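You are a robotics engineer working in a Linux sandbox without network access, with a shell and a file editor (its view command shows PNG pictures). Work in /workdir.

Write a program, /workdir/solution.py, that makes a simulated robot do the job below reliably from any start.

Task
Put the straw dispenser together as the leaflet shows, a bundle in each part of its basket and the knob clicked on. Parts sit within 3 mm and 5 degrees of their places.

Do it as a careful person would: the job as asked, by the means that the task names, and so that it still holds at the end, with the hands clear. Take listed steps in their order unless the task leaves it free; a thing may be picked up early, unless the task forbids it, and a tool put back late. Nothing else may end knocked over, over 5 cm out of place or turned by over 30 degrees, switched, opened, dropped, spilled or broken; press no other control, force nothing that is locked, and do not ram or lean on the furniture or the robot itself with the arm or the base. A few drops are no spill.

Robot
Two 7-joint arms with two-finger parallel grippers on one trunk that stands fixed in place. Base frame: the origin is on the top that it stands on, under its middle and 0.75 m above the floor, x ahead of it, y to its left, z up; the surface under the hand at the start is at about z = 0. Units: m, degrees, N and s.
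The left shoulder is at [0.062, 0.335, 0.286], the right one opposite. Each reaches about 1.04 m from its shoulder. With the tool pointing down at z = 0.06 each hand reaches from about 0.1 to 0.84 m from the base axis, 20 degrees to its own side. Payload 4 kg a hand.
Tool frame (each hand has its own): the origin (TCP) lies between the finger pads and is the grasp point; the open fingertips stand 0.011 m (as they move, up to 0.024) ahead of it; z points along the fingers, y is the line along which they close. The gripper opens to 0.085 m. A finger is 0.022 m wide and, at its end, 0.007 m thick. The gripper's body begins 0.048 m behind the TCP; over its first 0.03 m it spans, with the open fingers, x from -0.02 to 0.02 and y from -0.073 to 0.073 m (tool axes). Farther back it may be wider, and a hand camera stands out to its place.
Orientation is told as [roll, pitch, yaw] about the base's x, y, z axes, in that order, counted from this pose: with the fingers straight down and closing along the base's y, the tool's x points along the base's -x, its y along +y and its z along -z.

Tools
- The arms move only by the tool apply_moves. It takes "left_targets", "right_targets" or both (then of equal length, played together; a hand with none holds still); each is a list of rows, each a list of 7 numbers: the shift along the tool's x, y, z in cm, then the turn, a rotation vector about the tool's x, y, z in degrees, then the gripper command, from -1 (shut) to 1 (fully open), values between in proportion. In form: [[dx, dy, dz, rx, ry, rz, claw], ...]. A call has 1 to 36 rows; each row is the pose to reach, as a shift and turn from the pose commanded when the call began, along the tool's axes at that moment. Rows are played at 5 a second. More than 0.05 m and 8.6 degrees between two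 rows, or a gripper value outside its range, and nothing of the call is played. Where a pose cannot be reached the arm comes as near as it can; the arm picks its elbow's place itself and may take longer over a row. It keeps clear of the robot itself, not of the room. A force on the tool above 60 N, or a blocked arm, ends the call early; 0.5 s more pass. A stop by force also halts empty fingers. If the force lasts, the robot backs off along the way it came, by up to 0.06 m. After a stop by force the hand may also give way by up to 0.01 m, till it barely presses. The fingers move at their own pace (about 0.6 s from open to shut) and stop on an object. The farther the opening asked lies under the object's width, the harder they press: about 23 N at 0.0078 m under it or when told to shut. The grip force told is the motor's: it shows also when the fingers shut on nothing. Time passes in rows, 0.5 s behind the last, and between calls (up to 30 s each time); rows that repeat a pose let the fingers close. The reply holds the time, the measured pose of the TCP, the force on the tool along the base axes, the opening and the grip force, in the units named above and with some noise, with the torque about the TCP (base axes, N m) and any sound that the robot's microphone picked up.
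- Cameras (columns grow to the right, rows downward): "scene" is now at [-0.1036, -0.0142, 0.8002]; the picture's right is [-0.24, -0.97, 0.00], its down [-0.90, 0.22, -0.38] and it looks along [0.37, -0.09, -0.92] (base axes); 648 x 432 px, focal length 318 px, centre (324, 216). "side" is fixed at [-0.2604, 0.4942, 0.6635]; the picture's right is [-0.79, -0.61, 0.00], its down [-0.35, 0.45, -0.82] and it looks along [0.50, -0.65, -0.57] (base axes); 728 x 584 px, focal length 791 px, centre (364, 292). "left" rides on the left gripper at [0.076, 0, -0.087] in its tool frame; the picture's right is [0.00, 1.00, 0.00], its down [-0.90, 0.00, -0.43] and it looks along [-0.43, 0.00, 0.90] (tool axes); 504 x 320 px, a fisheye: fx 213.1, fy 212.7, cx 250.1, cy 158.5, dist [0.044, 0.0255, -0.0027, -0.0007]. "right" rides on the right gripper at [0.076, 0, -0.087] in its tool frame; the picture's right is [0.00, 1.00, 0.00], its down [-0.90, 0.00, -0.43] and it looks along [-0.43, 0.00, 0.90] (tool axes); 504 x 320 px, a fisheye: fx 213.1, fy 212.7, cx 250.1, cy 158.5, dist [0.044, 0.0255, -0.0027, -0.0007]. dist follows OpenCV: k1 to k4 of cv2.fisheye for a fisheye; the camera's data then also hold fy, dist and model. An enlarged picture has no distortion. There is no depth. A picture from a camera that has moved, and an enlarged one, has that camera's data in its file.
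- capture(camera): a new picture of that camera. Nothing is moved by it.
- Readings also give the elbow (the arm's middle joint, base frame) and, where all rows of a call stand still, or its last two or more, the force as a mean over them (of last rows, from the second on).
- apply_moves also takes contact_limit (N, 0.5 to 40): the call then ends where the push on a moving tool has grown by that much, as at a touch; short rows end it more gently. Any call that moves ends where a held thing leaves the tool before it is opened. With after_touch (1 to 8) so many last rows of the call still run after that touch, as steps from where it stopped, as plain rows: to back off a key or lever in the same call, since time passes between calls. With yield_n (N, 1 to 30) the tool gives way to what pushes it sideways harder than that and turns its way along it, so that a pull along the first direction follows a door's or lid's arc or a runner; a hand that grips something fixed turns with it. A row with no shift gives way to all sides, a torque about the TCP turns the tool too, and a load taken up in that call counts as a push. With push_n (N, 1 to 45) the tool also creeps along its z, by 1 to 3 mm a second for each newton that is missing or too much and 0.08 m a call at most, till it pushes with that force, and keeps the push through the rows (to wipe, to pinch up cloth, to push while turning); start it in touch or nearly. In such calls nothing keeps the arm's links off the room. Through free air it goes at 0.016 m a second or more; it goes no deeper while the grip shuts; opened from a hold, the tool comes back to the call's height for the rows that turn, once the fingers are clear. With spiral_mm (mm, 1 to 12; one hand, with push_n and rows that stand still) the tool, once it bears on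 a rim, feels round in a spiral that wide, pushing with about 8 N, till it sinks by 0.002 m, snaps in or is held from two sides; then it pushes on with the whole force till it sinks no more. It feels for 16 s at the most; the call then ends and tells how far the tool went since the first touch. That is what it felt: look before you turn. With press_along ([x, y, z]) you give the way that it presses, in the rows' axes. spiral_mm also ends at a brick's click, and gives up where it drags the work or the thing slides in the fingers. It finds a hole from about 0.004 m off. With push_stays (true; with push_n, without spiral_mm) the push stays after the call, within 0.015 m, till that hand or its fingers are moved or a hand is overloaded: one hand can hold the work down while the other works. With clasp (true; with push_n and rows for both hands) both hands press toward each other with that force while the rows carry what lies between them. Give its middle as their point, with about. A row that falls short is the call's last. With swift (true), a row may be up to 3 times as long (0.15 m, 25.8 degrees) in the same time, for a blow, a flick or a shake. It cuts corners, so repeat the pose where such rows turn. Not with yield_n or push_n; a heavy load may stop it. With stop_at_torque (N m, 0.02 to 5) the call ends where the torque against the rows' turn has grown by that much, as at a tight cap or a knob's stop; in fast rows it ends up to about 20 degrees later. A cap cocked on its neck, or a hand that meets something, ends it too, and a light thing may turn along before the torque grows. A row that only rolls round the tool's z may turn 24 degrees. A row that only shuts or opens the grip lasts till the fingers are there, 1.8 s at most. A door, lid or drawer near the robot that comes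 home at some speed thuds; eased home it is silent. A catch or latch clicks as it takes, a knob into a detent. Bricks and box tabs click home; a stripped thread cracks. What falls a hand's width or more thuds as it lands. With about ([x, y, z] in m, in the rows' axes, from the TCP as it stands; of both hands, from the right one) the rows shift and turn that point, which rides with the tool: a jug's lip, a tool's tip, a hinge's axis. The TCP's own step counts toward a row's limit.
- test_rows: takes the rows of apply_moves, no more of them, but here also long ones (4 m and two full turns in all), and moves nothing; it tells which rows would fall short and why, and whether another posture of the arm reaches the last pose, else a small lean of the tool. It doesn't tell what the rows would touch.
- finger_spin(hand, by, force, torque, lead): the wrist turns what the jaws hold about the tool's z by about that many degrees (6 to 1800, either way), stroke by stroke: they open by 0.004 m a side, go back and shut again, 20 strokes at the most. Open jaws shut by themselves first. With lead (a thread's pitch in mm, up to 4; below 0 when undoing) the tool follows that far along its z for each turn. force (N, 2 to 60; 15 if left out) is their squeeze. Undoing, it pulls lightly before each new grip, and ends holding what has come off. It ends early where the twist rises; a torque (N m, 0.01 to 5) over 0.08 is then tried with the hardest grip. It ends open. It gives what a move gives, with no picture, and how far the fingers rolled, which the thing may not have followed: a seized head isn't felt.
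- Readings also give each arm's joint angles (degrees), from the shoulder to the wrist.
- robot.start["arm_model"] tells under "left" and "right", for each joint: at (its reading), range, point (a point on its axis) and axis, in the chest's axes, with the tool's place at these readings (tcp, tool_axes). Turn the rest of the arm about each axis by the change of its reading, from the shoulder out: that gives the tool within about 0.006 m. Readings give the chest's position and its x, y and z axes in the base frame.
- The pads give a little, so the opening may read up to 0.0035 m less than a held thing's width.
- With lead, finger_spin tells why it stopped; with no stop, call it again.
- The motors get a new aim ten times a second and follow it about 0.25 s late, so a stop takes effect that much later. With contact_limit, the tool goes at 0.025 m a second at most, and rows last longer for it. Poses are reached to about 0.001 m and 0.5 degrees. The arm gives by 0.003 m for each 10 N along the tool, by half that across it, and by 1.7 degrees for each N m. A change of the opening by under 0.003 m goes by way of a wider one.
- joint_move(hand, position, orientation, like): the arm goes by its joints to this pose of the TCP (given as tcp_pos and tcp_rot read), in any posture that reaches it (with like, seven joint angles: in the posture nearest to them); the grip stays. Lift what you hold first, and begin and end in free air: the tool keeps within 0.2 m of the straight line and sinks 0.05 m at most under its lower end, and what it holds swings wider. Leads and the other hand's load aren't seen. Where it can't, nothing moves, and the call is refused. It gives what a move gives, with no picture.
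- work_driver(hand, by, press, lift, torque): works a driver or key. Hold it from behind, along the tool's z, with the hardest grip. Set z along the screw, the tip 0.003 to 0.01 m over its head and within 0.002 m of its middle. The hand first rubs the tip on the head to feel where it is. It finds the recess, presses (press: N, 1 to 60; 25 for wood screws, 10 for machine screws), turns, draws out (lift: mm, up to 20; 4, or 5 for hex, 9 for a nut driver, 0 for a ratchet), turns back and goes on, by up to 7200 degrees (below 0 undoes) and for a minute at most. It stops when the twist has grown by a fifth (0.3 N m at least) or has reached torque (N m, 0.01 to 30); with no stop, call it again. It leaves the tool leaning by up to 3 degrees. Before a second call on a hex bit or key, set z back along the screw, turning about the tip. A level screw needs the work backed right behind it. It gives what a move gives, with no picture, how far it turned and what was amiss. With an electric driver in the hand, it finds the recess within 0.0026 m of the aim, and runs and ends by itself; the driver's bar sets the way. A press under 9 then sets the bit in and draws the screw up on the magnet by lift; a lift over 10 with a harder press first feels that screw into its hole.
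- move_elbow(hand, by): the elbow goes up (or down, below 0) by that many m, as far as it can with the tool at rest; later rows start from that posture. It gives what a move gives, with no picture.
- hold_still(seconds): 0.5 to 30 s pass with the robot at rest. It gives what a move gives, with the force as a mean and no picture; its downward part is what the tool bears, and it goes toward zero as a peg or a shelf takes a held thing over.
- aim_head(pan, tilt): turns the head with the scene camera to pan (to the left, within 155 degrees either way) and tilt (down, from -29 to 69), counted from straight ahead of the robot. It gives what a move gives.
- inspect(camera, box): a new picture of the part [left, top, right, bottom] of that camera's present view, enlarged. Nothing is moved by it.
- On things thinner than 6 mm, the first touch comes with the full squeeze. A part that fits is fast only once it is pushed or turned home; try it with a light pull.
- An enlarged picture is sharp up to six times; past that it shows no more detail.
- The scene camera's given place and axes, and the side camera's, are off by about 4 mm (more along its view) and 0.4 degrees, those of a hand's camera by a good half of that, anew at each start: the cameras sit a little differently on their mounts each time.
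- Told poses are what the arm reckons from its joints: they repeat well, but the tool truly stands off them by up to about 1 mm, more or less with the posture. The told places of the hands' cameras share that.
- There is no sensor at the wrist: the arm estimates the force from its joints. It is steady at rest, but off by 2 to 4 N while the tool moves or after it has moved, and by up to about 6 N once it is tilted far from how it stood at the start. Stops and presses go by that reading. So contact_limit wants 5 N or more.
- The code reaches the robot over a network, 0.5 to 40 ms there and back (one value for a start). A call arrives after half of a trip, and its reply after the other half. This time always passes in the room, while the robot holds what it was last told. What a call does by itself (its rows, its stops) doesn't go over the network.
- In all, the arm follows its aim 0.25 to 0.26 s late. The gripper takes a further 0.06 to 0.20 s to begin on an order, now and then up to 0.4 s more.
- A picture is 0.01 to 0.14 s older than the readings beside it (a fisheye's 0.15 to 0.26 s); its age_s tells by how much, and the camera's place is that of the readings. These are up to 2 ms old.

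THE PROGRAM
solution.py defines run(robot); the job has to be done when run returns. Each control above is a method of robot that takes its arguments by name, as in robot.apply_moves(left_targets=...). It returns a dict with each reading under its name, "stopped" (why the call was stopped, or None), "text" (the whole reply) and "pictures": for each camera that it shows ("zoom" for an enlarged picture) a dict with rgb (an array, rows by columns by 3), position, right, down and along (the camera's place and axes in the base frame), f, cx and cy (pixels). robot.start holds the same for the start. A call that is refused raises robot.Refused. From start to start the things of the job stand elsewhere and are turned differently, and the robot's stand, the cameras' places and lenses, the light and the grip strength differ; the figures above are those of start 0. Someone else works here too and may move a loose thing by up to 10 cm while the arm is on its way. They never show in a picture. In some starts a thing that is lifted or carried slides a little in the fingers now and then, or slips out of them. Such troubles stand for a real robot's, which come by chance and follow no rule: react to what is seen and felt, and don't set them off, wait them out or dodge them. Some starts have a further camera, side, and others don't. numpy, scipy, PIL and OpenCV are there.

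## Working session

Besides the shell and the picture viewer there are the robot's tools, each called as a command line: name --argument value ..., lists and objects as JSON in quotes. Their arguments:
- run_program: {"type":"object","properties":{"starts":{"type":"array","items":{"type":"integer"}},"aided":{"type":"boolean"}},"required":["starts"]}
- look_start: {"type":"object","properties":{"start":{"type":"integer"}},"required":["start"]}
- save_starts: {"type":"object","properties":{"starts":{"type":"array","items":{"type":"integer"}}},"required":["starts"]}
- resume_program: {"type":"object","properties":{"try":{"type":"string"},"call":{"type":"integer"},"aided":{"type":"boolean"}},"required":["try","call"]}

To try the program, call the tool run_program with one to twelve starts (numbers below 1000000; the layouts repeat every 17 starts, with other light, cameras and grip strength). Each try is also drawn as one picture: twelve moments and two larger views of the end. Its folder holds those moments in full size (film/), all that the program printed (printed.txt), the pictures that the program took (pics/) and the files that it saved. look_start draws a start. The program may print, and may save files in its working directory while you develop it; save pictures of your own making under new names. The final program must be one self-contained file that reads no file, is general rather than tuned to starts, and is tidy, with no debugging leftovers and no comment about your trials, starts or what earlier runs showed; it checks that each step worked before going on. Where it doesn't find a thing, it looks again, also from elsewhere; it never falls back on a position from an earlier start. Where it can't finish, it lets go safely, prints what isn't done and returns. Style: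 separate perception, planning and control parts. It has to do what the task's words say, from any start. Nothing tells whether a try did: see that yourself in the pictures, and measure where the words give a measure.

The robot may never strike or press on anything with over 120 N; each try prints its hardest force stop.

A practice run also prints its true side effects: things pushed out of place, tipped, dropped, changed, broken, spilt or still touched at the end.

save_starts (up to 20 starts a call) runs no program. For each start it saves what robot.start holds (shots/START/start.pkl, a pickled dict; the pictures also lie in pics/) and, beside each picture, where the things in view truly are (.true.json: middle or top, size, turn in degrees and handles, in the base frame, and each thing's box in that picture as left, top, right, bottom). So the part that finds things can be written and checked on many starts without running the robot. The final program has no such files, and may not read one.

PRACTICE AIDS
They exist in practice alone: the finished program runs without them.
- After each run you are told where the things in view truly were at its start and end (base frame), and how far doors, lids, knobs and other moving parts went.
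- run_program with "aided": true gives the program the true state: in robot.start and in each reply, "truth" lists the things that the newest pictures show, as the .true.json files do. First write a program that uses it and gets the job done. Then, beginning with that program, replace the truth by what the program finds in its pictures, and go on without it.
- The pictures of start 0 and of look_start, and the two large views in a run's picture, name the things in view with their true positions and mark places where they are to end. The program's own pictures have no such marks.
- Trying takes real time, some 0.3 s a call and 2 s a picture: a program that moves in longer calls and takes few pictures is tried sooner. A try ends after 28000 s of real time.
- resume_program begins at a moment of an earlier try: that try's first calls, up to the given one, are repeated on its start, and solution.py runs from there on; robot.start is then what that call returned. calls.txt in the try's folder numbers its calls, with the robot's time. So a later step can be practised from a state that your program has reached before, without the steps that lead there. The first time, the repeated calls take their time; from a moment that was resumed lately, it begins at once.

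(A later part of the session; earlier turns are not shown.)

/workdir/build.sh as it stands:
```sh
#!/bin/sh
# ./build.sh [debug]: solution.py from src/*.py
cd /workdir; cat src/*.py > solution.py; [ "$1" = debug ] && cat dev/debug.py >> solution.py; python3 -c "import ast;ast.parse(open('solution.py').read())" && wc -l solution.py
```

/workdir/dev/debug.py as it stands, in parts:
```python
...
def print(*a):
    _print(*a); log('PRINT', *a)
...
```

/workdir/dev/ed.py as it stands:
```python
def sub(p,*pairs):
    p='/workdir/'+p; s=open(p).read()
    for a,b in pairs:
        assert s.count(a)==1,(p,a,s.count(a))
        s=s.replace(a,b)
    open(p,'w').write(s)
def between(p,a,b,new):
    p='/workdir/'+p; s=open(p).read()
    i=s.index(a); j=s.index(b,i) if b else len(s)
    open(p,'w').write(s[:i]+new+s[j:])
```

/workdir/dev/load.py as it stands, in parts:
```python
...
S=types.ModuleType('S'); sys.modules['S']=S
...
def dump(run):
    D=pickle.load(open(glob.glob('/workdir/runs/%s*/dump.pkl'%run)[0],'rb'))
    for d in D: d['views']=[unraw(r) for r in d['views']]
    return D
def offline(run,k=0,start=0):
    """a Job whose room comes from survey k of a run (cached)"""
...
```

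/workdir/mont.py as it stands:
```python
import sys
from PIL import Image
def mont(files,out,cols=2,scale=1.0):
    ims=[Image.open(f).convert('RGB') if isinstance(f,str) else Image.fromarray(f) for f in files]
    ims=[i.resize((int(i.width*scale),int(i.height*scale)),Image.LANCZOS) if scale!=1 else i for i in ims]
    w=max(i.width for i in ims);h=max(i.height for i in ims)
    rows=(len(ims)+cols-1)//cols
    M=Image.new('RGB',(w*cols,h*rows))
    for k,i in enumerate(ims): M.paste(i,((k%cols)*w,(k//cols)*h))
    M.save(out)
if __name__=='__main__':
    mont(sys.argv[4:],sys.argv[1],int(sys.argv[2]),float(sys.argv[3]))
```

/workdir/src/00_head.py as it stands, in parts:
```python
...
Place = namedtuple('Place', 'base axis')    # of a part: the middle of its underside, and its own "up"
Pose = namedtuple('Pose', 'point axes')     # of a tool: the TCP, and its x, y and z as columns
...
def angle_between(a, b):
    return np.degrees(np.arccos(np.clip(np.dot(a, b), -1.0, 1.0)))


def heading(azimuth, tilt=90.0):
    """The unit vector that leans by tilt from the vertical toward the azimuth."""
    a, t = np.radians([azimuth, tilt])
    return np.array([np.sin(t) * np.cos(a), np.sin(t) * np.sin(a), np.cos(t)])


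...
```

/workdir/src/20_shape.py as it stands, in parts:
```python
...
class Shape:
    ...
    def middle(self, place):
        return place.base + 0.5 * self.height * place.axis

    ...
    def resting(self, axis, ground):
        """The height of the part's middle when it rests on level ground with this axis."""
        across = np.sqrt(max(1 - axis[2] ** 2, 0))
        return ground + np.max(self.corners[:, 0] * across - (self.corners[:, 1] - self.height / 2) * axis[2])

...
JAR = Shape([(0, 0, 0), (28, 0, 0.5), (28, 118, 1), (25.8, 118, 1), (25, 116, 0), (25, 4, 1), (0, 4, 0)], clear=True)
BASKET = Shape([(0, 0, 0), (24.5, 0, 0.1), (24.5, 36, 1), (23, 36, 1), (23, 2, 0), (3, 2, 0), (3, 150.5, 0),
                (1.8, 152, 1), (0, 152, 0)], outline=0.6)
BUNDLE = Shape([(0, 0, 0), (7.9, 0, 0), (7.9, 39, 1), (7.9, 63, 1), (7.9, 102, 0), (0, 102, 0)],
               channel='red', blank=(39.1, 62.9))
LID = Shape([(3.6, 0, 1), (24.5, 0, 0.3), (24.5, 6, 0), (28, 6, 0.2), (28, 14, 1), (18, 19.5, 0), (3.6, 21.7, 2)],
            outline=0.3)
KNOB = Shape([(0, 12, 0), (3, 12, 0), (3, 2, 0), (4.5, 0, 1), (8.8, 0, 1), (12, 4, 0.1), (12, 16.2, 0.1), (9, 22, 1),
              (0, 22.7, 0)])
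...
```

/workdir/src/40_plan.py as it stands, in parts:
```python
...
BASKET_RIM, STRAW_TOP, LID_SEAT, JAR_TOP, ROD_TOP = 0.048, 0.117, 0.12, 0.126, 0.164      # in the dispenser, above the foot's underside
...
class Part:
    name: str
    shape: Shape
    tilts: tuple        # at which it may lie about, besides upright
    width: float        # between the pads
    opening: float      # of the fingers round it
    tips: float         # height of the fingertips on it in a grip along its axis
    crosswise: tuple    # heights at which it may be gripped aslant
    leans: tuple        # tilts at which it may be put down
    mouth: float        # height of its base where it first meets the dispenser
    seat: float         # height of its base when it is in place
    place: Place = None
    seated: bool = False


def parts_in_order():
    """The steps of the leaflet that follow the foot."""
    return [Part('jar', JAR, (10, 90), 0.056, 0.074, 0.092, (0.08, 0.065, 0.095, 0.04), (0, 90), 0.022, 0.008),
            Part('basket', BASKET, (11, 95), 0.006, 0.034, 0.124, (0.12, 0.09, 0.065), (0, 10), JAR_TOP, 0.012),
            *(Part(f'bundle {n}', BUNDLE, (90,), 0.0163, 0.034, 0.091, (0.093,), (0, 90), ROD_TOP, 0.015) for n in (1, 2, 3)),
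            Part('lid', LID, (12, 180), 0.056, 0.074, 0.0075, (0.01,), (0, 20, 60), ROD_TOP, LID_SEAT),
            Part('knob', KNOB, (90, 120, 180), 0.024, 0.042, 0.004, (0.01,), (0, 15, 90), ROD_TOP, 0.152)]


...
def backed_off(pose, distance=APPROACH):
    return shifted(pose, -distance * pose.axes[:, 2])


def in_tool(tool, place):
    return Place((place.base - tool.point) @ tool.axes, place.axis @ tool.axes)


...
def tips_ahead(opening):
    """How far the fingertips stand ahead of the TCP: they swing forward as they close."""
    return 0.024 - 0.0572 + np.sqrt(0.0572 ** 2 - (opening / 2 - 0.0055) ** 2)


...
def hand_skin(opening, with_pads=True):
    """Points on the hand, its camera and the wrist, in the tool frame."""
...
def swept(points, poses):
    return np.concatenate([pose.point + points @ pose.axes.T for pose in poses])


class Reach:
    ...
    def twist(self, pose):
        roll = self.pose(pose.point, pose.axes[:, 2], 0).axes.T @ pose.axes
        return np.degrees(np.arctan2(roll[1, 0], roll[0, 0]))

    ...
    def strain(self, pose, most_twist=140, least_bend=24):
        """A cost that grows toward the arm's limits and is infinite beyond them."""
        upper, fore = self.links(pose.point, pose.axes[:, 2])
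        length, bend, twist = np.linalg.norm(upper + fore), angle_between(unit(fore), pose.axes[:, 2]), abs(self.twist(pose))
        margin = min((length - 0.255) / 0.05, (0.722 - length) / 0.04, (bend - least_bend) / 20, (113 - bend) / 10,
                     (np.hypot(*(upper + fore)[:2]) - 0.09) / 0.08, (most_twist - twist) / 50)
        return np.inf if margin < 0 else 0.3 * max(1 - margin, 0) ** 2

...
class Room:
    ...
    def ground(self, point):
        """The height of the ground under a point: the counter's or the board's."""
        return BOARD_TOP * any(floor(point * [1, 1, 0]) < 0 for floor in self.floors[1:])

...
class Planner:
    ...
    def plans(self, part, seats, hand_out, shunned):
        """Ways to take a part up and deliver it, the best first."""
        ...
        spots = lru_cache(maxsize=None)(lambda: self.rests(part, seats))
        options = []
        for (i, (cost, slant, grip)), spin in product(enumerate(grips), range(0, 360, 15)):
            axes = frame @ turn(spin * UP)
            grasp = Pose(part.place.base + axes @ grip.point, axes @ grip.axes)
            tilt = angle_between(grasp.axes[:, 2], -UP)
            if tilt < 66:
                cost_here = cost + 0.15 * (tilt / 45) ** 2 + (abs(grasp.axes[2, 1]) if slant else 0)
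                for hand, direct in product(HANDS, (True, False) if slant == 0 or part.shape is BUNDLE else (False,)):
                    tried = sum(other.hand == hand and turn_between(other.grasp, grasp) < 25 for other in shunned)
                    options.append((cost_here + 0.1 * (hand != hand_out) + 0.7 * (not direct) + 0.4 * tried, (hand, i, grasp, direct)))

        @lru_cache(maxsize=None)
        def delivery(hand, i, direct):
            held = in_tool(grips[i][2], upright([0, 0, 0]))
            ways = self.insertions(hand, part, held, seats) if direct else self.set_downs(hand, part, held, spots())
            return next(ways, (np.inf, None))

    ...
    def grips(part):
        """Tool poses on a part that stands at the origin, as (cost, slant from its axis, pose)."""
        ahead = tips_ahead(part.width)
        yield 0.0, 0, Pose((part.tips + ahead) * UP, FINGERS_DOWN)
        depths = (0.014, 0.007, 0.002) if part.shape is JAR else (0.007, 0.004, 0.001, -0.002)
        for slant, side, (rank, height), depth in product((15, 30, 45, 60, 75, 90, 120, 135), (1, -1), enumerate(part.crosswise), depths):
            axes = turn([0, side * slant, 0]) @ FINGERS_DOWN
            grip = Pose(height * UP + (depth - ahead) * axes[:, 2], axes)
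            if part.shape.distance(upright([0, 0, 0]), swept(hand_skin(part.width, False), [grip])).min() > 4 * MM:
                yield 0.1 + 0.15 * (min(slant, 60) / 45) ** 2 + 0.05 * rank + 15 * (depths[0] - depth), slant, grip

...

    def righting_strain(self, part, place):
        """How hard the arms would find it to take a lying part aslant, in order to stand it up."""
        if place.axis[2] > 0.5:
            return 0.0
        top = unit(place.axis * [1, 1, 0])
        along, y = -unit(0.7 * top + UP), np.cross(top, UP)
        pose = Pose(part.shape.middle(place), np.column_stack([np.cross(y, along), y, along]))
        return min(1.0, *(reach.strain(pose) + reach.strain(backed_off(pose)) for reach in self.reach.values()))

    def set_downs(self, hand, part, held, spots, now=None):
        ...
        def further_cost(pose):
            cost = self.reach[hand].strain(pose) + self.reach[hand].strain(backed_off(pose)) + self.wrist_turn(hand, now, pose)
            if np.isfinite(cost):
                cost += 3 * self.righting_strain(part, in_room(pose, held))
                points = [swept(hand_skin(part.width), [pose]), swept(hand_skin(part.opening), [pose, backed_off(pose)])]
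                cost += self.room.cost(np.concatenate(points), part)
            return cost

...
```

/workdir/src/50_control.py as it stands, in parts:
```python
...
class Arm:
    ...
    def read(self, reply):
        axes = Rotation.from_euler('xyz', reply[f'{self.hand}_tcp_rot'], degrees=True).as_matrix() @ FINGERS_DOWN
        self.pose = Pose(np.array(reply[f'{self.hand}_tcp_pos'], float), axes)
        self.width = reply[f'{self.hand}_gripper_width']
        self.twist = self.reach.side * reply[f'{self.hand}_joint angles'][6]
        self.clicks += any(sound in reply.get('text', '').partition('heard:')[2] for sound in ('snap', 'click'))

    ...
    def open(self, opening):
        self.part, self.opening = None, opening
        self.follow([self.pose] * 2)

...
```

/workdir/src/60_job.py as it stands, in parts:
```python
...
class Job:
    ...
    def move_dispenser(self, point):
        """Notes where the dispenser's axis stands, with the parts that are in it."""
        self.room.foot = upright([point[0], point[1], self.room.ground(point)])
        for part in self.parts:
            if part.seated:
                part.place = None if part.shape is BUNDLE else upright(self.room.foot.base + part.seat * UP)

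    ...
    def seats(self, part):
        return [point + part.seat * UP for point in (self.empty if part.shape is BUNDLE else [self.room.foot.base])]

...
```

```bash
cd /workdir && cat > tmp/e.py <<'E'
exec(open('/workdir/dev/ed.py').read())
P='src/40_plan.py'
sub(P,
("""    crosswise: tuple    # heights at which it may be gripped aslant
""","""    crosswise: tuple    # heights at which it may be gripped aslant
    depths: tuple       # how far the fingertips then reach past its axis
    steepest: float     # the greatest slant of a grip in which it may be put in
"""),
("""    return [Part('jar', JAR, (10, 90), 0.056, 0.074, 0.092, (0.08, 0.065, 0.095, 0.04), (0, 90), 0.022, 0.008),
            Part('basket', BASKET, (11, 95), 0.006, 0.034, 0.124, (0.12, 0.09, 0.065), (0, 10), JAR_TOP, 0.012),
            *(Part(f'bundle {n}', BUNDLE, (90,), 0.0163, 0.034, 0.091, (0.093,), (0, 90), ROD_TOP, 0.015) for n in (1, 2, 3)),
            Part('lid', LID, (12, 180), 0.056, 0.074, 0.0075, (0.01,), (0, 20, 60), ROD_TOP, LID_SEAT),
            Part('knob', KNOB, (90, 120, 180), 0.024, 0.042, 0.004, (0.01,), (0, 15, 90), ROD_TOP, 0.152)]
""","""    depths = (0.007, 0.004, 0.001, -0.002)
    jar = Part('jar', JAR, tilts=(10, 90), width=0.056, opening=0.074, tips=0.092, crosswise=(0.08, 0.065, 0.095, 0.04),
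               depths=(0.014, 0.007, 0.002), steepest=0, leans=(0, 90), mouth=0.022, seat=0.008)
    basket = Part('basket', BASKET, tilts=(11, 95), width=0.006, opening=0.034, tips=0.124, crosswise=(0.12, 0.09, 0.065),
                  depths=depths, steepest=0, leans=(0, 10), mouth=JAR_TOP, seat=0.012)
    bundles = [Part(f'bundle {n}', BUNDLE, tilts=(90,), width=0.0163, opening=0.034, tips=0.091, crosswise=(0.093,),
                    depths=depths, steepest=90, leans=(0, 90), mouth=ROD_TOP, seat=0.015) for n in (1, 2, 3)]
    lid = Part('lid', LID, tilts=(12, 180), width=0.056, opening=0.074, tips=0.0075, crosswise=(0.01,),
               depths=depths, steepest=0, leans=(0, 20, 60), mouth=ROD_TOP, seat=LID_SEAT)
    knob = Part('knob', KNOB, tilts=(90, 120, 180), width=0.024, opening=0.042, tips=0.004, crosswise=(0.011,),
                depths=depths[:3], steepest=90, leans=(0, 15, 90), mouth=ROD_TOP, seat=0.152)
    return [jar, basket, *bundles, lid, knob]
"""),
("if slant == 0 or part.shape is BUNDLE else (False,)","if slant <= part.steepest else (False,)"),
("""        depths = (0.014, 0.007, 0.002) if part.shape is JAR else (0.007, 0.004, 0.001, -0.002)
        for slant, side, (rank, height), depth in product((15, 30, 45, 60, 75, 90, 120, 135), (1, -1), enumerate(part.crosswise), depths):
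""","""        for slant, side, (rank, height), depth in product(range(15, 136, 15), (1, -1), enumerate(part.crosswise), part.depths):
"""),
("15 * (depths[0] - depth)","20 * (part.depths[0] - depth)"),
("""    def righting_strain(self, part, place):
        \"\"\"How hard the arms would find it to take a lying part aslant, in order to stand it up.\"\"\"""",
"""    def righting_cost(self, part, place):
        \"\"\"How hard it would be to take a lying part aslant, in order to stand it up.\"\"\""""),
("""        pose = Pose(part.shape.middle(place), np.column_stack([np.cross(y, along), y, along]))
        return min(1.0, *(reach.strain(pose) + reach.strain(backed_off(pose)) for reach in self.reach.values()))
""","""        pose = Pose(part.shape.middle(place) - 0.03 * along, np.column_stack([np.cross(y, along), y, along]))
        cost = min(reach.strain(pose) + reach.strain(backed_off(pose)) for reach in self.reach.values())
        return min(1.0, cost if cost > 1 else cost + self.room.cost(swept(hand_skin(part.opening), [pose]), part))
"""),
("self.righting_strain(","self.righting_cost("))
E
python3 tmp/e.py; cat > tmp/t7.py <<'E'
exec(open('/workdir/dev/load.py').read())
import json
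for run,k,st in (('015_start3',0,3),('015_start7',0,7)):
    job=offline(run,k); part=job.parts[6]; P=job.planner
    for p in job.parts[:6]: p.seated=True
    job.move_dispenser(job.room.foot.base)
    T=[t for t in dump(run)[0]['truth'] if t['name'].endswith('knob')][0]; print(T)
    for mid in (np.array(T['centre']),np.array([0.22,-0.15,0.012])):
      for tilt in (90,120,180):
        for az in (0,90,180,270)[:1 if tilt==180 else 4]:
            ax=S.heading(az,tilt); m=mid.copy(); m[2]=S.KNOB.resting(ax,job.room.ground(m))
            part.place=S.Place(m-0.5*S.KNOB.height*ax,ax); t=time.time()
            r=next(P.plans(part,job.seats(part),'left',[]),None)
            if r is None: print(tilt,az,None); continue
            held=S.in_tool(r.grasp,part.place)
            print(tilt,az,r.hand,r.direct,'tilt %.0f slant %.0f'%(S.angle_between(r.grasp.axes[:,2],-S.UP),S.angle_between(r.grasp.axes[:,2],-ax)),'depth %.1f'%(1000*(S.tips_ahead(0.024)-(held.base+0.011*held.axis)[2])),'deliv tilt %.0f camz %.1f twist %.0f'%(S.angle_between(r.delivery.axes[:,2],-S.UP),r.delivery.axes[2,0],P.reach[r.hand].twist(r.delivery)),'along',r.delivery.axes[:,2],'%.1fs'%(time.time()-t))
E
python3 tmp/t7.py
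```

```text
{'name': 'lift knob', 'centre': [0.435, 0.052, 0.012], 'size': [0.024, 0.024, 0.024], 'yaw': 98.0, 'tilt': 90, 'foot_top_z': [-0.002, 0.026]}
90 0 right True tilt 0 slant 90 depth 7.0 deliv tilt 90 camz -1.0 twist -10 along [ 0.5  -0.87 -0.  ] 1.0s
90 90 left True tilt 0 slant 90 depth 1.0 deliv tilt 90 camz -1.0 twist -10 along [-0.26 -0.97 -0.  ] 2.8s
90 180 right True tilt 15 slant 75 depth 4.0 deliv tilt 75 camz -1.0 twist 17 along [-0.48  0.84 -0.26] 1.2s
90 270 right True tilt 0 slant 90 depth 1.0 deliv tilt 90 camz -1.0 twist -10 along [ 0.5  -0.87 -0.  ] 3.9s
120 0 right False tilt 15 slant 135 depth 1.0 deliv tilt 45 camz -0.7 twist 7 along [-0.61 -0.35 -0.71] 13.9s
120 90 left False tilt 0 slant 120 depth 1.0 deliv tilt 30 camz -0.5 twist 45 along [ 0.43  0.25 -0.87] 11.9s
120 180 right True tilt 30 slant 90 depth 4.0 deliv tilt 90 camz -1.0 twist -10 along [ 0.5  -0.87 -0.  ] 0.6s
120 270 right False tilt 0 slant 120 depth 1.0 deliv tilt 30 camz -0.5 twist 8 along [-0.43 -0.25 -0.87] 12.9s
180 0 left False tilt 45 slant 135 depth 1.0 deliv tilt 45 camz 0.7 twist -138 along [ 0.71 -0.   -0.71] 2.2s
90 0 left True tilt 0 slant 90 depth 7.0 deliv tilt 90 camz -1.0 twist -10 along [-0.26 -0.97 -0.  ] 0.3s
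90 90 left True tilt 0 slant 90 depth 7.0 deliv tilt 90 camz -1.0 twist -10 along [-0.26 -0.97 -0.  ] 0.1s
90 180 left True tilt 0 slant 90 depth 7.0 deliv tilt 90 camz -1.0 twist -10 along [-0.26 -0.97 -0.  ] 0.3s
90 270 left True tilt 30 slant 60 depth 1.0 deliv tilt 60 camz 0.9 twist 129 along [-0.61 -0.61 -0.5 ] 0.5s
120 0 left False tilt 0 slant 120 depth 1.0 deliv tilt 30 camz -0.5 twist 45 along [ 0.43  0.25 -0.87] 16.2s
120 90 left True tilt 33 slant 90 depth 1.0 deliv tilt 90 camz -1.0 twist -10 along [-0.26 -0.97 -0.  ] 9.1s
120 180 left True tilt 30 slant 90 depth 4.0 deliv tilt 90 camz -1.0 twist -10 along [-0.26 -0.97 -0.  ] 0.4s
120 270 left False tilt 15 slant 105 depth 4.0 deliv tilt 15 camz 0.3 twist -115 along [ 0.22  0.13 -0.97] 13.3s
180 0 left False tilt 45 slant 135 depth 1.0 deliv tilt 45 camz 0.7 twist -138 along [ 0.71 -0.   -0.71] 2.2s
{'name': 'lift knob', 'centre': [0.365, 0.197, 0.012], 'size': [0.024, 0.024, 0.024], 'yaw': 90.0, 'tilt': 90, 'foot_top_z': [-0.005, 0.029]}
90 0 right True tilt 0 slant 90 depth 7.0 deliv tilt 90 camz -1.0 twist -4 along [ 0.5  -0.87 -0.  ] 0.6s
90 90 left True tilt 21 slant 75 depth 1.0 deliv tilt 75 camz -1.0 twist -26 along [-0.48 -0.84 -0.26] 4.9s
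90 180 right True tilt 0 slant 90 depth 7.0 deliv tilt 90 camz -1.0 twist -4 along [ 0.5  -0.87 -0.  ] 0.2s
90 270 right True tilt 0 slant 90 depth 1.0 deliv tilt 90 camz -1.0 twist -4 along [ 0.5  -0.87 -0.  ] 1.9s
120 0 right False tilt 0 slant 120 depth 1.0 deliv tilt 30 camz -0.5 twist 8 along [-0.43 -0.25 -0.87] 12.1s
120 90 left True tilt 33 slant 90 depth 1.0 deliv tilt 90 camz -1.0 twist -3 along [-0.26 -0.97 -0.  ] 8.8s
120 180 right True tilt 30 slant 90 depth 4.0 deliv tilt 90 camz -1.0 twist -4 along [ 0.5  -0.87 -0.  ] 2.9s
120 270 right False tilt 0 slant 120 depth 1.0 deliv tilt 30 camz -0.5 twist 8 along [-0.43 -0.25 -0.87] 8.9s
180 0 left False tilt 45 slant 135 depth 1.0 deliv tilt 45 camz 0.7 twist -138 along [ 0.71 -0.   -0.71] 2.0s
90 0 left True tilt 0 slant 90 depth 7.0 deliv tilt 90 camz -1.0 twist -3 along [-0.26 -0.97 -0.  ] 0.3s
90 90 left True tilt 0 slant 90 depth 7.0 deliv tilt 90 camz -1.0 twist -3 along [-0.26 -0.97 -0.  ] 0.1s
90 180 left True tilt 0 slant 90 depth 7.0 deliv tilt 90 camz -1.0 twist -3 along [-0.26 -0.97 -0.  ] 0.3s
90 270 right False tilt 30 slant 120 depth 1.0 deliv tilt 30 camz -0.5 twist 8 along [-0.43 -0.25 -0.87] 9.5s
120 0 left False tilt 0 slant 120 depth 1.0 deliv tilt 30 camz -0.5 twist 42 along [ 0.43  0.25 -0.87] 12.3s
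120 90 left True tilt 33 slant 90 depth 1.0 deliv tilt 90 camz -1.0 twist -3 along [-0.26 -0.97 -0.  ] 8.1s
120 180 left True tilt 30 slant 90 depth 4.0 deliv tilt 90 camz -1.0 twist -3 along [-0.26 -0.97 -0.  ] 0.4s
120 270 right False tilt 15 slant 135 depth 1.0 deliv tilt 45 camz -0.7 twist 8 along [-0.61 -0.35 -0.71] 8.0s
180 0 right False tilt 45 slant 135 depth 1.0 deliv tilt 45 camz 0.7 twist 137 along [ 0.61  0.35 -0.71] 2.6s
```

```bash
cd /workdir && ./build.sh debug && python3 -c "import ast;ast.parse(open('solution.py').read())"
```

```text
1757 solution.py
```

run_program --starts '[34,20,29,31,28,23]' --aided true

```text
start 34: the program ran to its end; ended at 723 s after 431 calls; force stops 0; side effects: none; picture: runs/016_start34/film.png
truly, at the start (base frame, m): dispenser foot middle [0.325, -0.219, 0.011], turned -103.0 degrees; clear straw jar middle [0.389, -0.147, 0.028], turned -176.0 degrees; lift basket middle [0.149, 0.186, 0.076], turned 108.0 degrees; straw bundle middle [0.358, 0.165, 0.059], turned -90.0 degrees; straw bundle middle [0.358, 0.113, 0.059], turned -90.0 degrees; straw bundle middle [0.358, 0.061, 0.059], turned -90.0 degrees; domed lid middle [0.121, -0.032, 0.011], turned 64.0 degrees; lift knob middle [0.252, 0.029, 0.02], turned -2.0 degrees; straw dispenser leaflet middle [0.52, -0.108, 0.133], turned -87.0 degrees; standing paper napkin middle [0.349, -0.44, 0.09], its own corners [[0.348, -0.408, 0.04], [0.353, -0.472, 0.04], [0.355, -0.482, 0.138], [0.342, -0.398, 0.138]], 8% lying open; salt shaker middle [0.57, -0.4, 0.044], turned -90.0 degrees; full napkin box middle [0.35, -0.44, 0.035], turned -82.0 degrees; boxed napkin stack middle [0.35, -0.44, 0.022]; pepper shaker middle [0.58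, -0.47, 0.044], turned -90.0 degrees; full napkin box base middle [0.35, -0.44, 0.007], turned -82.0 degrees; straw board middle [0.31, 0.065, 0.02], turned -90.0 degrees
truly, at the end (base frame, m): dispenser foot middle [0.325, -0.219, 0.011], turned -103.0 degrees; clear straw jar middle [0.325, -0.219, 0.067], turned 35.0 degrees; lift basket middle [0.324, -0.219, 0.088], turned 48.0 degrees; straw bundle middle [0.326, -0.208, 0.066], turned -85.0 degrees; straw bundle middle [0.333, -0.228, 0.066], turned -104.0 degrees; straw bundle middle [0.312, -0.223, 0.066], turned -150.0 degrees; domed lid middle [0.324, -0.219, 0.131], turned 77.0 degrees; lift knob middle [0.324, -0.219, 0.164], turned 36.0 degrees; standing paper napkin middle [0.349, -0.44, 0.09], its own corners [[0.348, -0.408, 0.04], [0.353, -0.472, 0.04], [0.355, -0.482, 0.138], [0.342, -0.398, 0.138]], 8% lying open; napkin wrapper middle [0.288, 0.538, 0.019]; napkin stack middle [0.285, 0.546, 0.017]; full napkin box middle [0.35, -0.44, 0.035], turned -82.0 degrees; boxed napkin stack middle [0.35, -0.44, 0.022]; open paper napkin middle [0.34, -0.68, 0.001], its own corners [[0.243, -0.568, 0.0], [0.228, -0.777, 0.0], [0.437, -0.792, 0.0], [0.452, -0.583, 0.0]], 100% lying open; full napkin box base middle [0.35, -0.44, 0.007], turned -82.0 degrees
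knob: the knob slipped out of the fingers.
The dispenser is together.

start 20: the program ran to its end; ended at 1006 s after 628 calls; force stops 0; side effects: none; picture: runs/016_start20/film.png
truly, at the start (base frame, m): dispenser foot middle [0.36, -0.186, 0.011], turned 122.0 degrees; clear straw jar middle [0.286, 0.369, 0.059], turned 18.0 degrees; lift basket middle [0.159, 0.271, 0.076], turned 97.0 degrees; straw bundle middle [0.378, 0.261, 0.059], turned -90.0 degrees; straw bundle middle [0.378, 0.209, 0.059], turned -90.0 degrees; straw bundle middle [0.377, 0.157, 0.059], turned -90.0 degrees; domed lid middle [0.089, 0.051, 0.011], turned -93.0 degrees; lift knob middle [0.435, 0.052, 0.012], turned 98.0 degrees; napkin box middle [0.631, 0.343, 0.03], turned -110.0 degrees; napkin box base middle [0.484, 0.404, 0.007], turned -104.0 degrees; straw dispenser leaflet middle [0.555, 0.021, 0.133], turned -90.0 degrees; straw board middle [0.329, 0.161, 0.02], turned -90.0 degrees; standing paper napkin middle [0.349, -0.34, 0.09], its own corners [[0.348, -0.308, 0.04], [0.353, -0.372, 0.04], [0.355, -0.382, 0.138], [0.342, -0.298, 0.138]], 8% lying open; salt shaker middle [0.57, -0.3, 0.044], turned -90.0 degrees; full napkin box middle [0.35, -0.34, 0.035], turned -82.0 degrees; boxed napkin stack middle [0.35, -0.34, 0.022]
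truly, at the end (base frame, m): dispenser foot middle [0.36, -0.186, 0.011], turned 122.0 degrees; clear straw jar middle [0.359, -0.186, 0.067], turned -42.0 degrees; lift basket middle [0.36, -0.185, 0.088], turned 21.0 degrees; straw bundle middle [0.114, -0.267, 0.008], turned 106.0 degrees; straw bundle middle [0.363, -0.197, 0.066], turned 175.0 degrees; straw bundle middle [0.368, -0.176, 0.066], turned -120.0 degrees; domed lid middle [0.089, 0.051, 0.011], turned -93.0 degrees; lift knob middle [0.435, 0.052, 0.012], turned 98.0 degrees; standing paper napkin middle [0.332, -0.347, 0.09], its own corners [[0.337, -0.315, 0.04], [0.341, -0.379, 0.04], [0.332, -0.389, 0.139], [0.319, -0.305, 0.137]], 15% lying open; full napkin box middle [0.336, -0.347, 0.035], turned -83.0 degrees; boxed napkin stack middle [0.337, -0.347, 0.022]; full napkin box base middle [0.336, -0.347, 0.007], turned -83.0 degrees; salt shaker middle [0.57, -0.3, 0.044], turned -90.0 degrees; pepper shaker middle [0.58, -0.37, 0.044], turned -90.0 degrees; straw dispenser leaflet middle [0.555, 0.021, 0.133], turned -90.0 degrees; sponge middle [0.56, -0.51, 0.016]
truly, parts that move: spray bottle trigger turns from 0 (shut) to 20 (open) degrees: -0 at the start, -0 to -0 on the way, -0 at the end
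bundle 2: the bundle 2 slipped out of the fingers.
bundle 2: the dispenser is not to be seen from close by.
While withdrawing: the left hand finds no way to put it down.
bundle 3: the right arm did not get where it should (out of reach).
While withdrawing: the right arm did not get where it should (out of reach).
bundle 3: the dispenser is not to be seen from close by.
While withdrawing: the left hand finds no way to put it down.
bundle 3: the dispenser is not to be seen from close by.
While withdrawing: the left hand finds no way to put it down.
bundle 3: the left hand finds no way to put it in.
While withdrawing: the left hand finds no way to put it down.
ce, margin)
           ~~~~~~~~~~~~~~~~~~~~~^^^^^^^^^^^^^^^^^^^^^^^^^^^
  File "solution.py", line 1288, in close_up
    return View(arm.hand, self.enlarge(arm.hand, middle - half, middle + half), self.mounts[arm.hand])
                          ~~~~~~~~~~~~^^^^^^^^^^^^^^^^^^^^^^^^^^^^^^^^^^^^^^^^
  File "solution.py", line 1259, in enlarge
    return self.robot.inspect(camera=camera, box=[int(c) for c in corners])['pictures']['zoom']
           ~~~~~~~~~~~~~~~~~~^^^^^^^^^^^^^^^^^^^^^^^^^^^^^^^^^^^^^^^^^^^^^^
  File "solution.py", line 1704, in call
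    if STATE['time'] > CAP: raise RuntimeError('debug cap')
                            ^^^^^^^^^^^^^^^^^^^^^^^^^^^^^^^
RuntimeError: debug cap

start 29: the program ran to its end; ended at 609 s after 374 calls; force stops 0; side effects: none; picture: runs/016_start29/film.png
truly, at the start (base frame, m): dispenser foot middle [0.207, -0.071, 0.011], turned 176.0 degrees; clear straw jar middle [0.334, -0.091, 0.059], turned -25.0 degrees; lift basket middle [0.071, 0.086, 0.076], turned -128.0 degrees; straw bundle middle [0.376, 0.262, 0.059], turned -93.0 degrees; straw bundle middle [0.374, 0.21, 0.059], turned -93.0 degrees; straw bundle middle [0.371, 0.158, 0.059], turned -93.0 degrees; domed lid middle [0.373, 0.042, 0.019], turned 6.0 degrees; lift knob middle [0.205, 0.058, 0.013], turned 26.0 degrees; straw dispenser leaflet middle [0.541, 0.033, 0.133], turned -88.0 degrees; straw board middle [0.324, 0.164, 0.02], turned -93.0 degrees; napkin box base middle [0.489, 0.404, 0.007], turned -98.0 degrees; napkin box middle [0.641, 0.358, 0.03], turned -105.0 degrees; standing paper napkin middle [0.349, -0.34, 0.09], its own corners [[0.348, -0.308, 0.04], [0.353, -0.372, 0.04], [0.355, -0.382, 0.138], [0.342, -0.298, 0.138]], 8% lying open; salt shaker middle [0.57, -0.3, 0.044], turned -90.0 degrees; full napkin box middle [0.35, -0.34, 0.035], turned -82.0 degrees; boxed napkin stack middle [0.35, -0.34, 0.022]
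truly, at the end (base frame, m): dispenser foot middle [0.207, -0.071, 0.011], turned 176.0 degrees; clear straw jar middle [0.207, -0.071, 0.067], turned -40.0 degrees; lift basket middle [0.207, -0.071, 0.088], turned -159.0 degrees; straw bundle middle [0.199, -0.08, 0.066], turned -140.0 degrees; straw bundle middle [0.22, -0.07, 0.066], turned -93.0 degrees; straw bundle middle [0.202, -0.059, 0.066], turned -55.0 degrees; domed lid middle [0.208, -0.071, 0.131], turned 1.0 degrees; lift knob middle [0.207, -0.071, 0.164], turned 120.0 degrees; standing paper napkin middle [0.349, -0.34, 0.09], its own corners [[0.348, -0.308, 0.04], [0.353, -0.372, 0.04], [0.355, -0.382, 0.138], [0.342, -0.298, 0.138]], 8% lying open; napkin wrapper middle [0.288, 0.638, 0.019]; open paper napkin middle [0.34, -0.58, 0.001], its own corners [[0.243, -0.468, 0.0], [0.228, -0.677, 0.0], [0.437, -0.692, 0.0], [0.452, -0.483, 0.0]], 100% lying open; spray bottle trigger middle [0.602, -0.695, 0.225], turned to -0.0 degrees (shut 0.0, open 20.0); napkin stack middle [0.285, 0.646, 0.017]; full napkin box middle [0.35, -0.34, 0.035], turned -82.0 degrees
truly, parts that move: spray bottle trigger turns from 0 (shut) to 20 (open) degrees: -0 at the start, -0 to -0 on the way, -0 at the end
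lid: the fingers did not close on the lid.
The dispenser is together.

start 31: the program ran to its end; ended at 1009 s after 571 calls; force stops 0; side effects: none; picture: runs/016_start31/film.png
truly, at the start (base frame, m): dispenser foot middle [0.318, -0.154, 0.011], turned 131.0 degrees; clear straw jar middle [0.349, 0.004, 0.063], turned 64.0 degrees; lift basket middle [0.174, 0.214, 0.076], turned 70.0 degrees; straw bundle middle [0.358, 0.265, 0.059], turned -90.0 degrees; straw bundle middle [0.358, 0.213, 0.059], turned -90.0 degrees; straw bundle middle [0.358, 0.161, 0.059], turned -90.0 degrees; domed lid middle [0.247, -0.027, 0.011], turned 49.0 degrees; lift knob middle [0.267, 0.047, 0.02], turned -99.0 degrees; straw dispenser leaflet middle [0.569, 0.033, 0.133], turned -96.0 degrees; straw board middle [0.31, 0.165, 0.02], turned -90.0 degrees; standing paper napkin middle [0.349, -0.34, 0.09], its own corners [[0.348, -0.308, 0.04], [0.353, -0.372, 0.04], [0.355, -0.382, 0.138], [0.342, -0.298, 0.138]], 8% lying open; salt shaker middle [0.57, -0.3, 0.044], turned -90.0 degrees; full napkin box middle [0.35, -0.34, 0.035], turned -82.0 degrees; napkin box base middle [0.451, 0.409, 0.007], turned -92.0 degrees; boxed napkin stack middle [0.35, -0.34, 0.022]; full napkin box base middle [0.35, -0.34, 0.007], turned -82.0 degrees
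truly, at the end (base frame, m): dispenser foot middle [0.318, -0.155, 0.011], turned 131.0 degrees; clear straw jar middle [0.319, -0.156, 0.067], turned 64.0 degrees; lift basket middle [0.318, -0.155, 0.088], turned 24.0 degrees; straw bundle middle [0.279, -0.09, 0.029], turned -156.0 degrees; straw bundle middle [0.322, -0.166, 0.066], turned -121.0 degrees; straw bundle middle [0.326, -0.145, 0.066], turned -117.0 degrees; domed lid middle [0.245, -0.022, 0.011], turned 46.0 degrees; lift knob middle [0.267, 0.047, 0.02], turned -99.0 degrees; standing paper napkin middle [0.349, -0.34, 0.09], its own corners [[0.348, -0.308, 0.04], [0.353, -0.372, 0.04], [0.355, -0.382, 0.138], [0.342, -0.298, 0.138]], 8% lying open; full napkin box middle [0.35, -0.34, 0.035], turned -82.0 degrees; boxed napkin stack middle [0.35, -0.34, 0.022]; full napkin box base middle [0.35, -0.34, 0.007], turned -82.0 degrees; straw dispenser leaflet middle [0.569, 0.033, 0.133], turned -96.0 degrees; salt shaker middle [0.57, -0.3, 0.044], turned -90.0 degrees; straw board middle [0.31, 0.165, 0.02], turned -90.0 degrees; open paper napkin middle [0.34, -0.58, 0.001], its own corners [[0.243, -0.468, 0.0], [0.228, -0.677, 0.0], [0.437, -0.692, 0.0], [0.452, -0.483, 0.0]], 100% lying open
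truly, parts that move: spray bottle trigger turns from 0 (shut) to 20 (open) degrees: -0 at the start, -0 to -0 on the way, -0 at the end
bundle 2: the bundle 2 slipped out of the fingers.
bundle 2: the bundle 2 slipped out of the fingers.
bundle 2: the dispenser is not to be seen from close by.
While withdrawing: the right hand finds no way to put it down.
bundle 2: the left hand finds no way to put it in.
While withdrawing: the left hand finds no way to put it down.
bundle 2: the right arm did not get where it should (stopped in row 3 (right hand): the held thing left the tool; the commanded pose is now the measured one).
bundle 3: the fingers did not close on the bundle 3.
bundle 3: the fingers did not close on the bundle 3.
an.grasp)
    ~~~~~~~~~^^^^^^^^^^^^^^^^^^^^^^^^^^^^^^^^^^^^^^^^
  File "solution.py", line 1579, in pick
    self.travel(arm, backed_off(grasp))
    ~~~~~~~~~~~^^^^^^^^^^^^^^^^^^^^^^^^
  File "solution.py", line 1375, in travel
    arm.follow(route + [goal] * 2)
    ~~~~~~~~~~^^^^^^^^^^^^^^^^^^^^
  File "solution.py", line 1192, in follow
    reply = self.call(self.robot.apply_moves, **{f'{self.hand}_targets': self.rows(chunk)}, **guard)
  File "solution.py", line 1178, in call
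    reply = method(**arguments)
  File "solution.py", line 1704, in call
    if STATE['time'] > CAP: raise RuntimeError('debug cap')
                            ^^^^^^^^^^^^^^^^^^^^^^^^^^^^^^^
RuntimeError: debug cap

start 28: the program ran to its end; ended at 528 s after 312 calls; force stops 0; side effects: none; picture: runs/016_start28/film.png
truly, at the start (base frame, m): dispenser foot middle [0.207, -0.29, 0.011], turned -174.0 degrees; clear straw jar middle [0.075, 0.108, 0.059], turned 114.0 degrees; lift basket middle [0.099, -0.157, 0.076], turned 83.0 degrees; straw bundle middle [0.308, 0.165, 0.059], turned -90.0 degrees; straw bundle middle [0.308, 0.113, 0.059], turned -90.0 degrees; straw bundle middle [0.308, 0.061, 0.059], turned -90.0 degrees; domed lid middle [0.328, -0.129, 0.011], turned -57.0 degrees; lift knob middle [0.246, 0.057, 0.02], turned -23.0 degrees; straw dispenser leaflet middle [0.5, -0.1, 0.133], turned -90.0 degrees; standing paper napkin middle [0.299, -0.44, 0.09], its own corners [[0.298, -0.408, 0.04], [0.303, -0.472, 0.04], [0.305, -0.482, 0.138], [0.292, -0.398, 0.138]], 8% lying open; full napkin box middle [0.3, -0.44, 0.035], turned -82.0 degrees; pepper shaker middle [0.53, -0.47, 0.044], turned -90.0 degrees; boxed napkin stack middle [0.3, -0.44, 0.022]; salt shaker middle [0.52, -0.4, 0.044], turned -90.0 degrees; full napkin box base middle [0.3, -0.44, 0.007], turned -82.0 degrees; sponge middle [0.51, -0.61, 0.016]
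truly, at the end (base frame, m): dispenser foot middle [0.207, -0.29, 0.011], turned -174.0 degrees; clear straw jar middle [0.208, -0.29, 0.067], turned 160.0 degrees; lift basket middle [0.209, -0.29, 0.088], turned 112.0 degrees; straw bundle middle [0.219, -0.285, 0.066], turned -104.0 degrees; straw bundle middle [0.199, -0.283, 0.066], turned -15.0 degrees; straw bundle middle [0.207, -0.303, 0.066], turned 4.0 degrees; domed lid middle [0.208, -0.291, 0.131], turned -27.0 degrees; lift knob middle [0.209, -0.29, 0.164], turned -114.0 degrees; standing paper napkin middle [0.299, -0.44, 0.09], its own corners [[0.298, -0.408, 0.04], [0.303, -0.472, 0.04], [0.305, -0.482, 0.138], [0.292, -0.398, 0.138]], 8% lying open; napkin wrapper middle [0.238, 0.538, 0.019]; full napkin box middle [0.3, -0.44, 0.035], turned -82.0 degrees; napkin stack middle [0.235, 0.546, 0.017]; boxed napkin stack middle [0.3, -0.44, 0.022]; spray bottle trigger middle [0.553, -0.794, 0.225], turned to -0.0 degrees (shut 0.0, open 20.0); open paper napkin middle [0.29, -0.68, 0.001], its own corners [[0.193, -0.568, 0.0], [0.178, -0.777, 0.0], [0.387, -0.792, 0.0], [0.402, -0.583, 0.0]], 100% lying open; full napkin box base middle [0.3, -0.44, 0.007], turned -82.0 degrees
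truly, parts that move: spray bottle trigger turns from 0 (shut) to 20 (open) degrees: -0 at the start, -0 to -0 on the way, -0 at the end
The dispenser is together.

start 23: the program ran to its end; ended at 460 s after 290 calls; force stops 0; side effects: none; picture: runs/016_start23/film.png
truly, at the start (base frame, m): dispenser foot middle [0.183, -0.117, 0.011], turned 5.0 degrees; clear straw jar middle [0.195, 0.025, 0.067], turned 178.0 degrees; lift basket middle [-0.001, -0.101, 0.076], turned 90.0 degrees; straw bundle middle [0.222, 0.202, 0.059], turned -90.0 degrees; straw bundle middle [0.222, 0.15, 0.059], turned -90.0 degrees; straw bundle middle [0.222, 0.098, 0.059], turned -90.0 degrees; domed lid middle [0.025, 0.147, 0.011], turned 140.0 degrees; lift knob middle [0.134, 0.235, 0.02], turned -106.0 degrees; napkin box middle [0.476, 0.311, 0.03], turned -108.0 degrees; straw dispenser leaflet middle [0.386, -0.069, 0.133], turned -89.0 degrees; salt shaker middle [0.42, -0.35, 0.044], turned -90.0 degrees; napkin box base middle [0.327, 0.365, 0.007], turned -101.0 degrees; pepper shaker middle [0.43, -0.42, 0.044], turned -90.0 degrees; standing paper napkin middle [0.199, -0.39, 0.09], its own corners [[0.198, -0.358, 0.04], [0.203, -0.422, 0.04], [0.205, -0.432, 0.138], [0.192, -0.348, 0.138]], 8% lying open; full napkin box middle [0.2, -0.39, 0.035], turned -82.0 degrees; straw board middle [0.174, 0.102, 0.02], turned -90.0 degrees
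truly, at the end (base frame, m): dispenser foot middle [0.183, -0.117, 0.011], turned 5.0 degrees; clear straw jar middle [0.182, -0.117, 0.067], turned 178.0 degrees; lift basket middle [0.183, -0.117, 0.088], turned 133.0 degrees; straw bundle middle [0.17, -0.112, 0.066], turned -90.0 degrees; straw bundle middle [0.187, -0.129, 0.066], turned -59.0 degrees; straw bundle middle [0.193, -0.108, 0.066], turned -119.0 degrees; domed lid middle [0.182, -0.117, 0.131], turned 65.0 degrees; lift knob middle [0.183, -0.117, 0.164], turned -136.0 degrees; spray bottle trigger middle [0.452, -0.745, 0.225], turned to -0.0 degrees (shut 0.0, open 20.0); standing paper napkin middle [0.199, -0.39, 0.09], its own corners [[0.198, -0.358, 0.04], [0.203, -0.422, 0.04], [0.205, -0.432, 0.138], [0.192, -0.348, 0.138]], 8% lying open; spray bottle middle [0.44, -0.71, 0.135], turned 110.0 degrees; open paper napkin middle [0.19, -0.63, 0.001], its own corners [[0.093, -0.518, 0.0], [0.078, -0.727, 0.0], [0.287, -0.742, 0.0], [0.302, -0.533, 0.0]], 100% lying open; full napkin box middle [0.2, -0.39, 0.035], turned -82.0 degrees; napkin wrapper middle [0.138, 0.588, 0.019]; sponge middle [0.41, -0.56, 0.016]; napkin stack middle [0.135, 0.596, 0.017]
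truly, parts that move: spray bottle trigger turns from 0 (shut) to 20 (open) degrees: -0 at the start, -0 to -0 on the way, -0 at the end
The dispenser is together.
```

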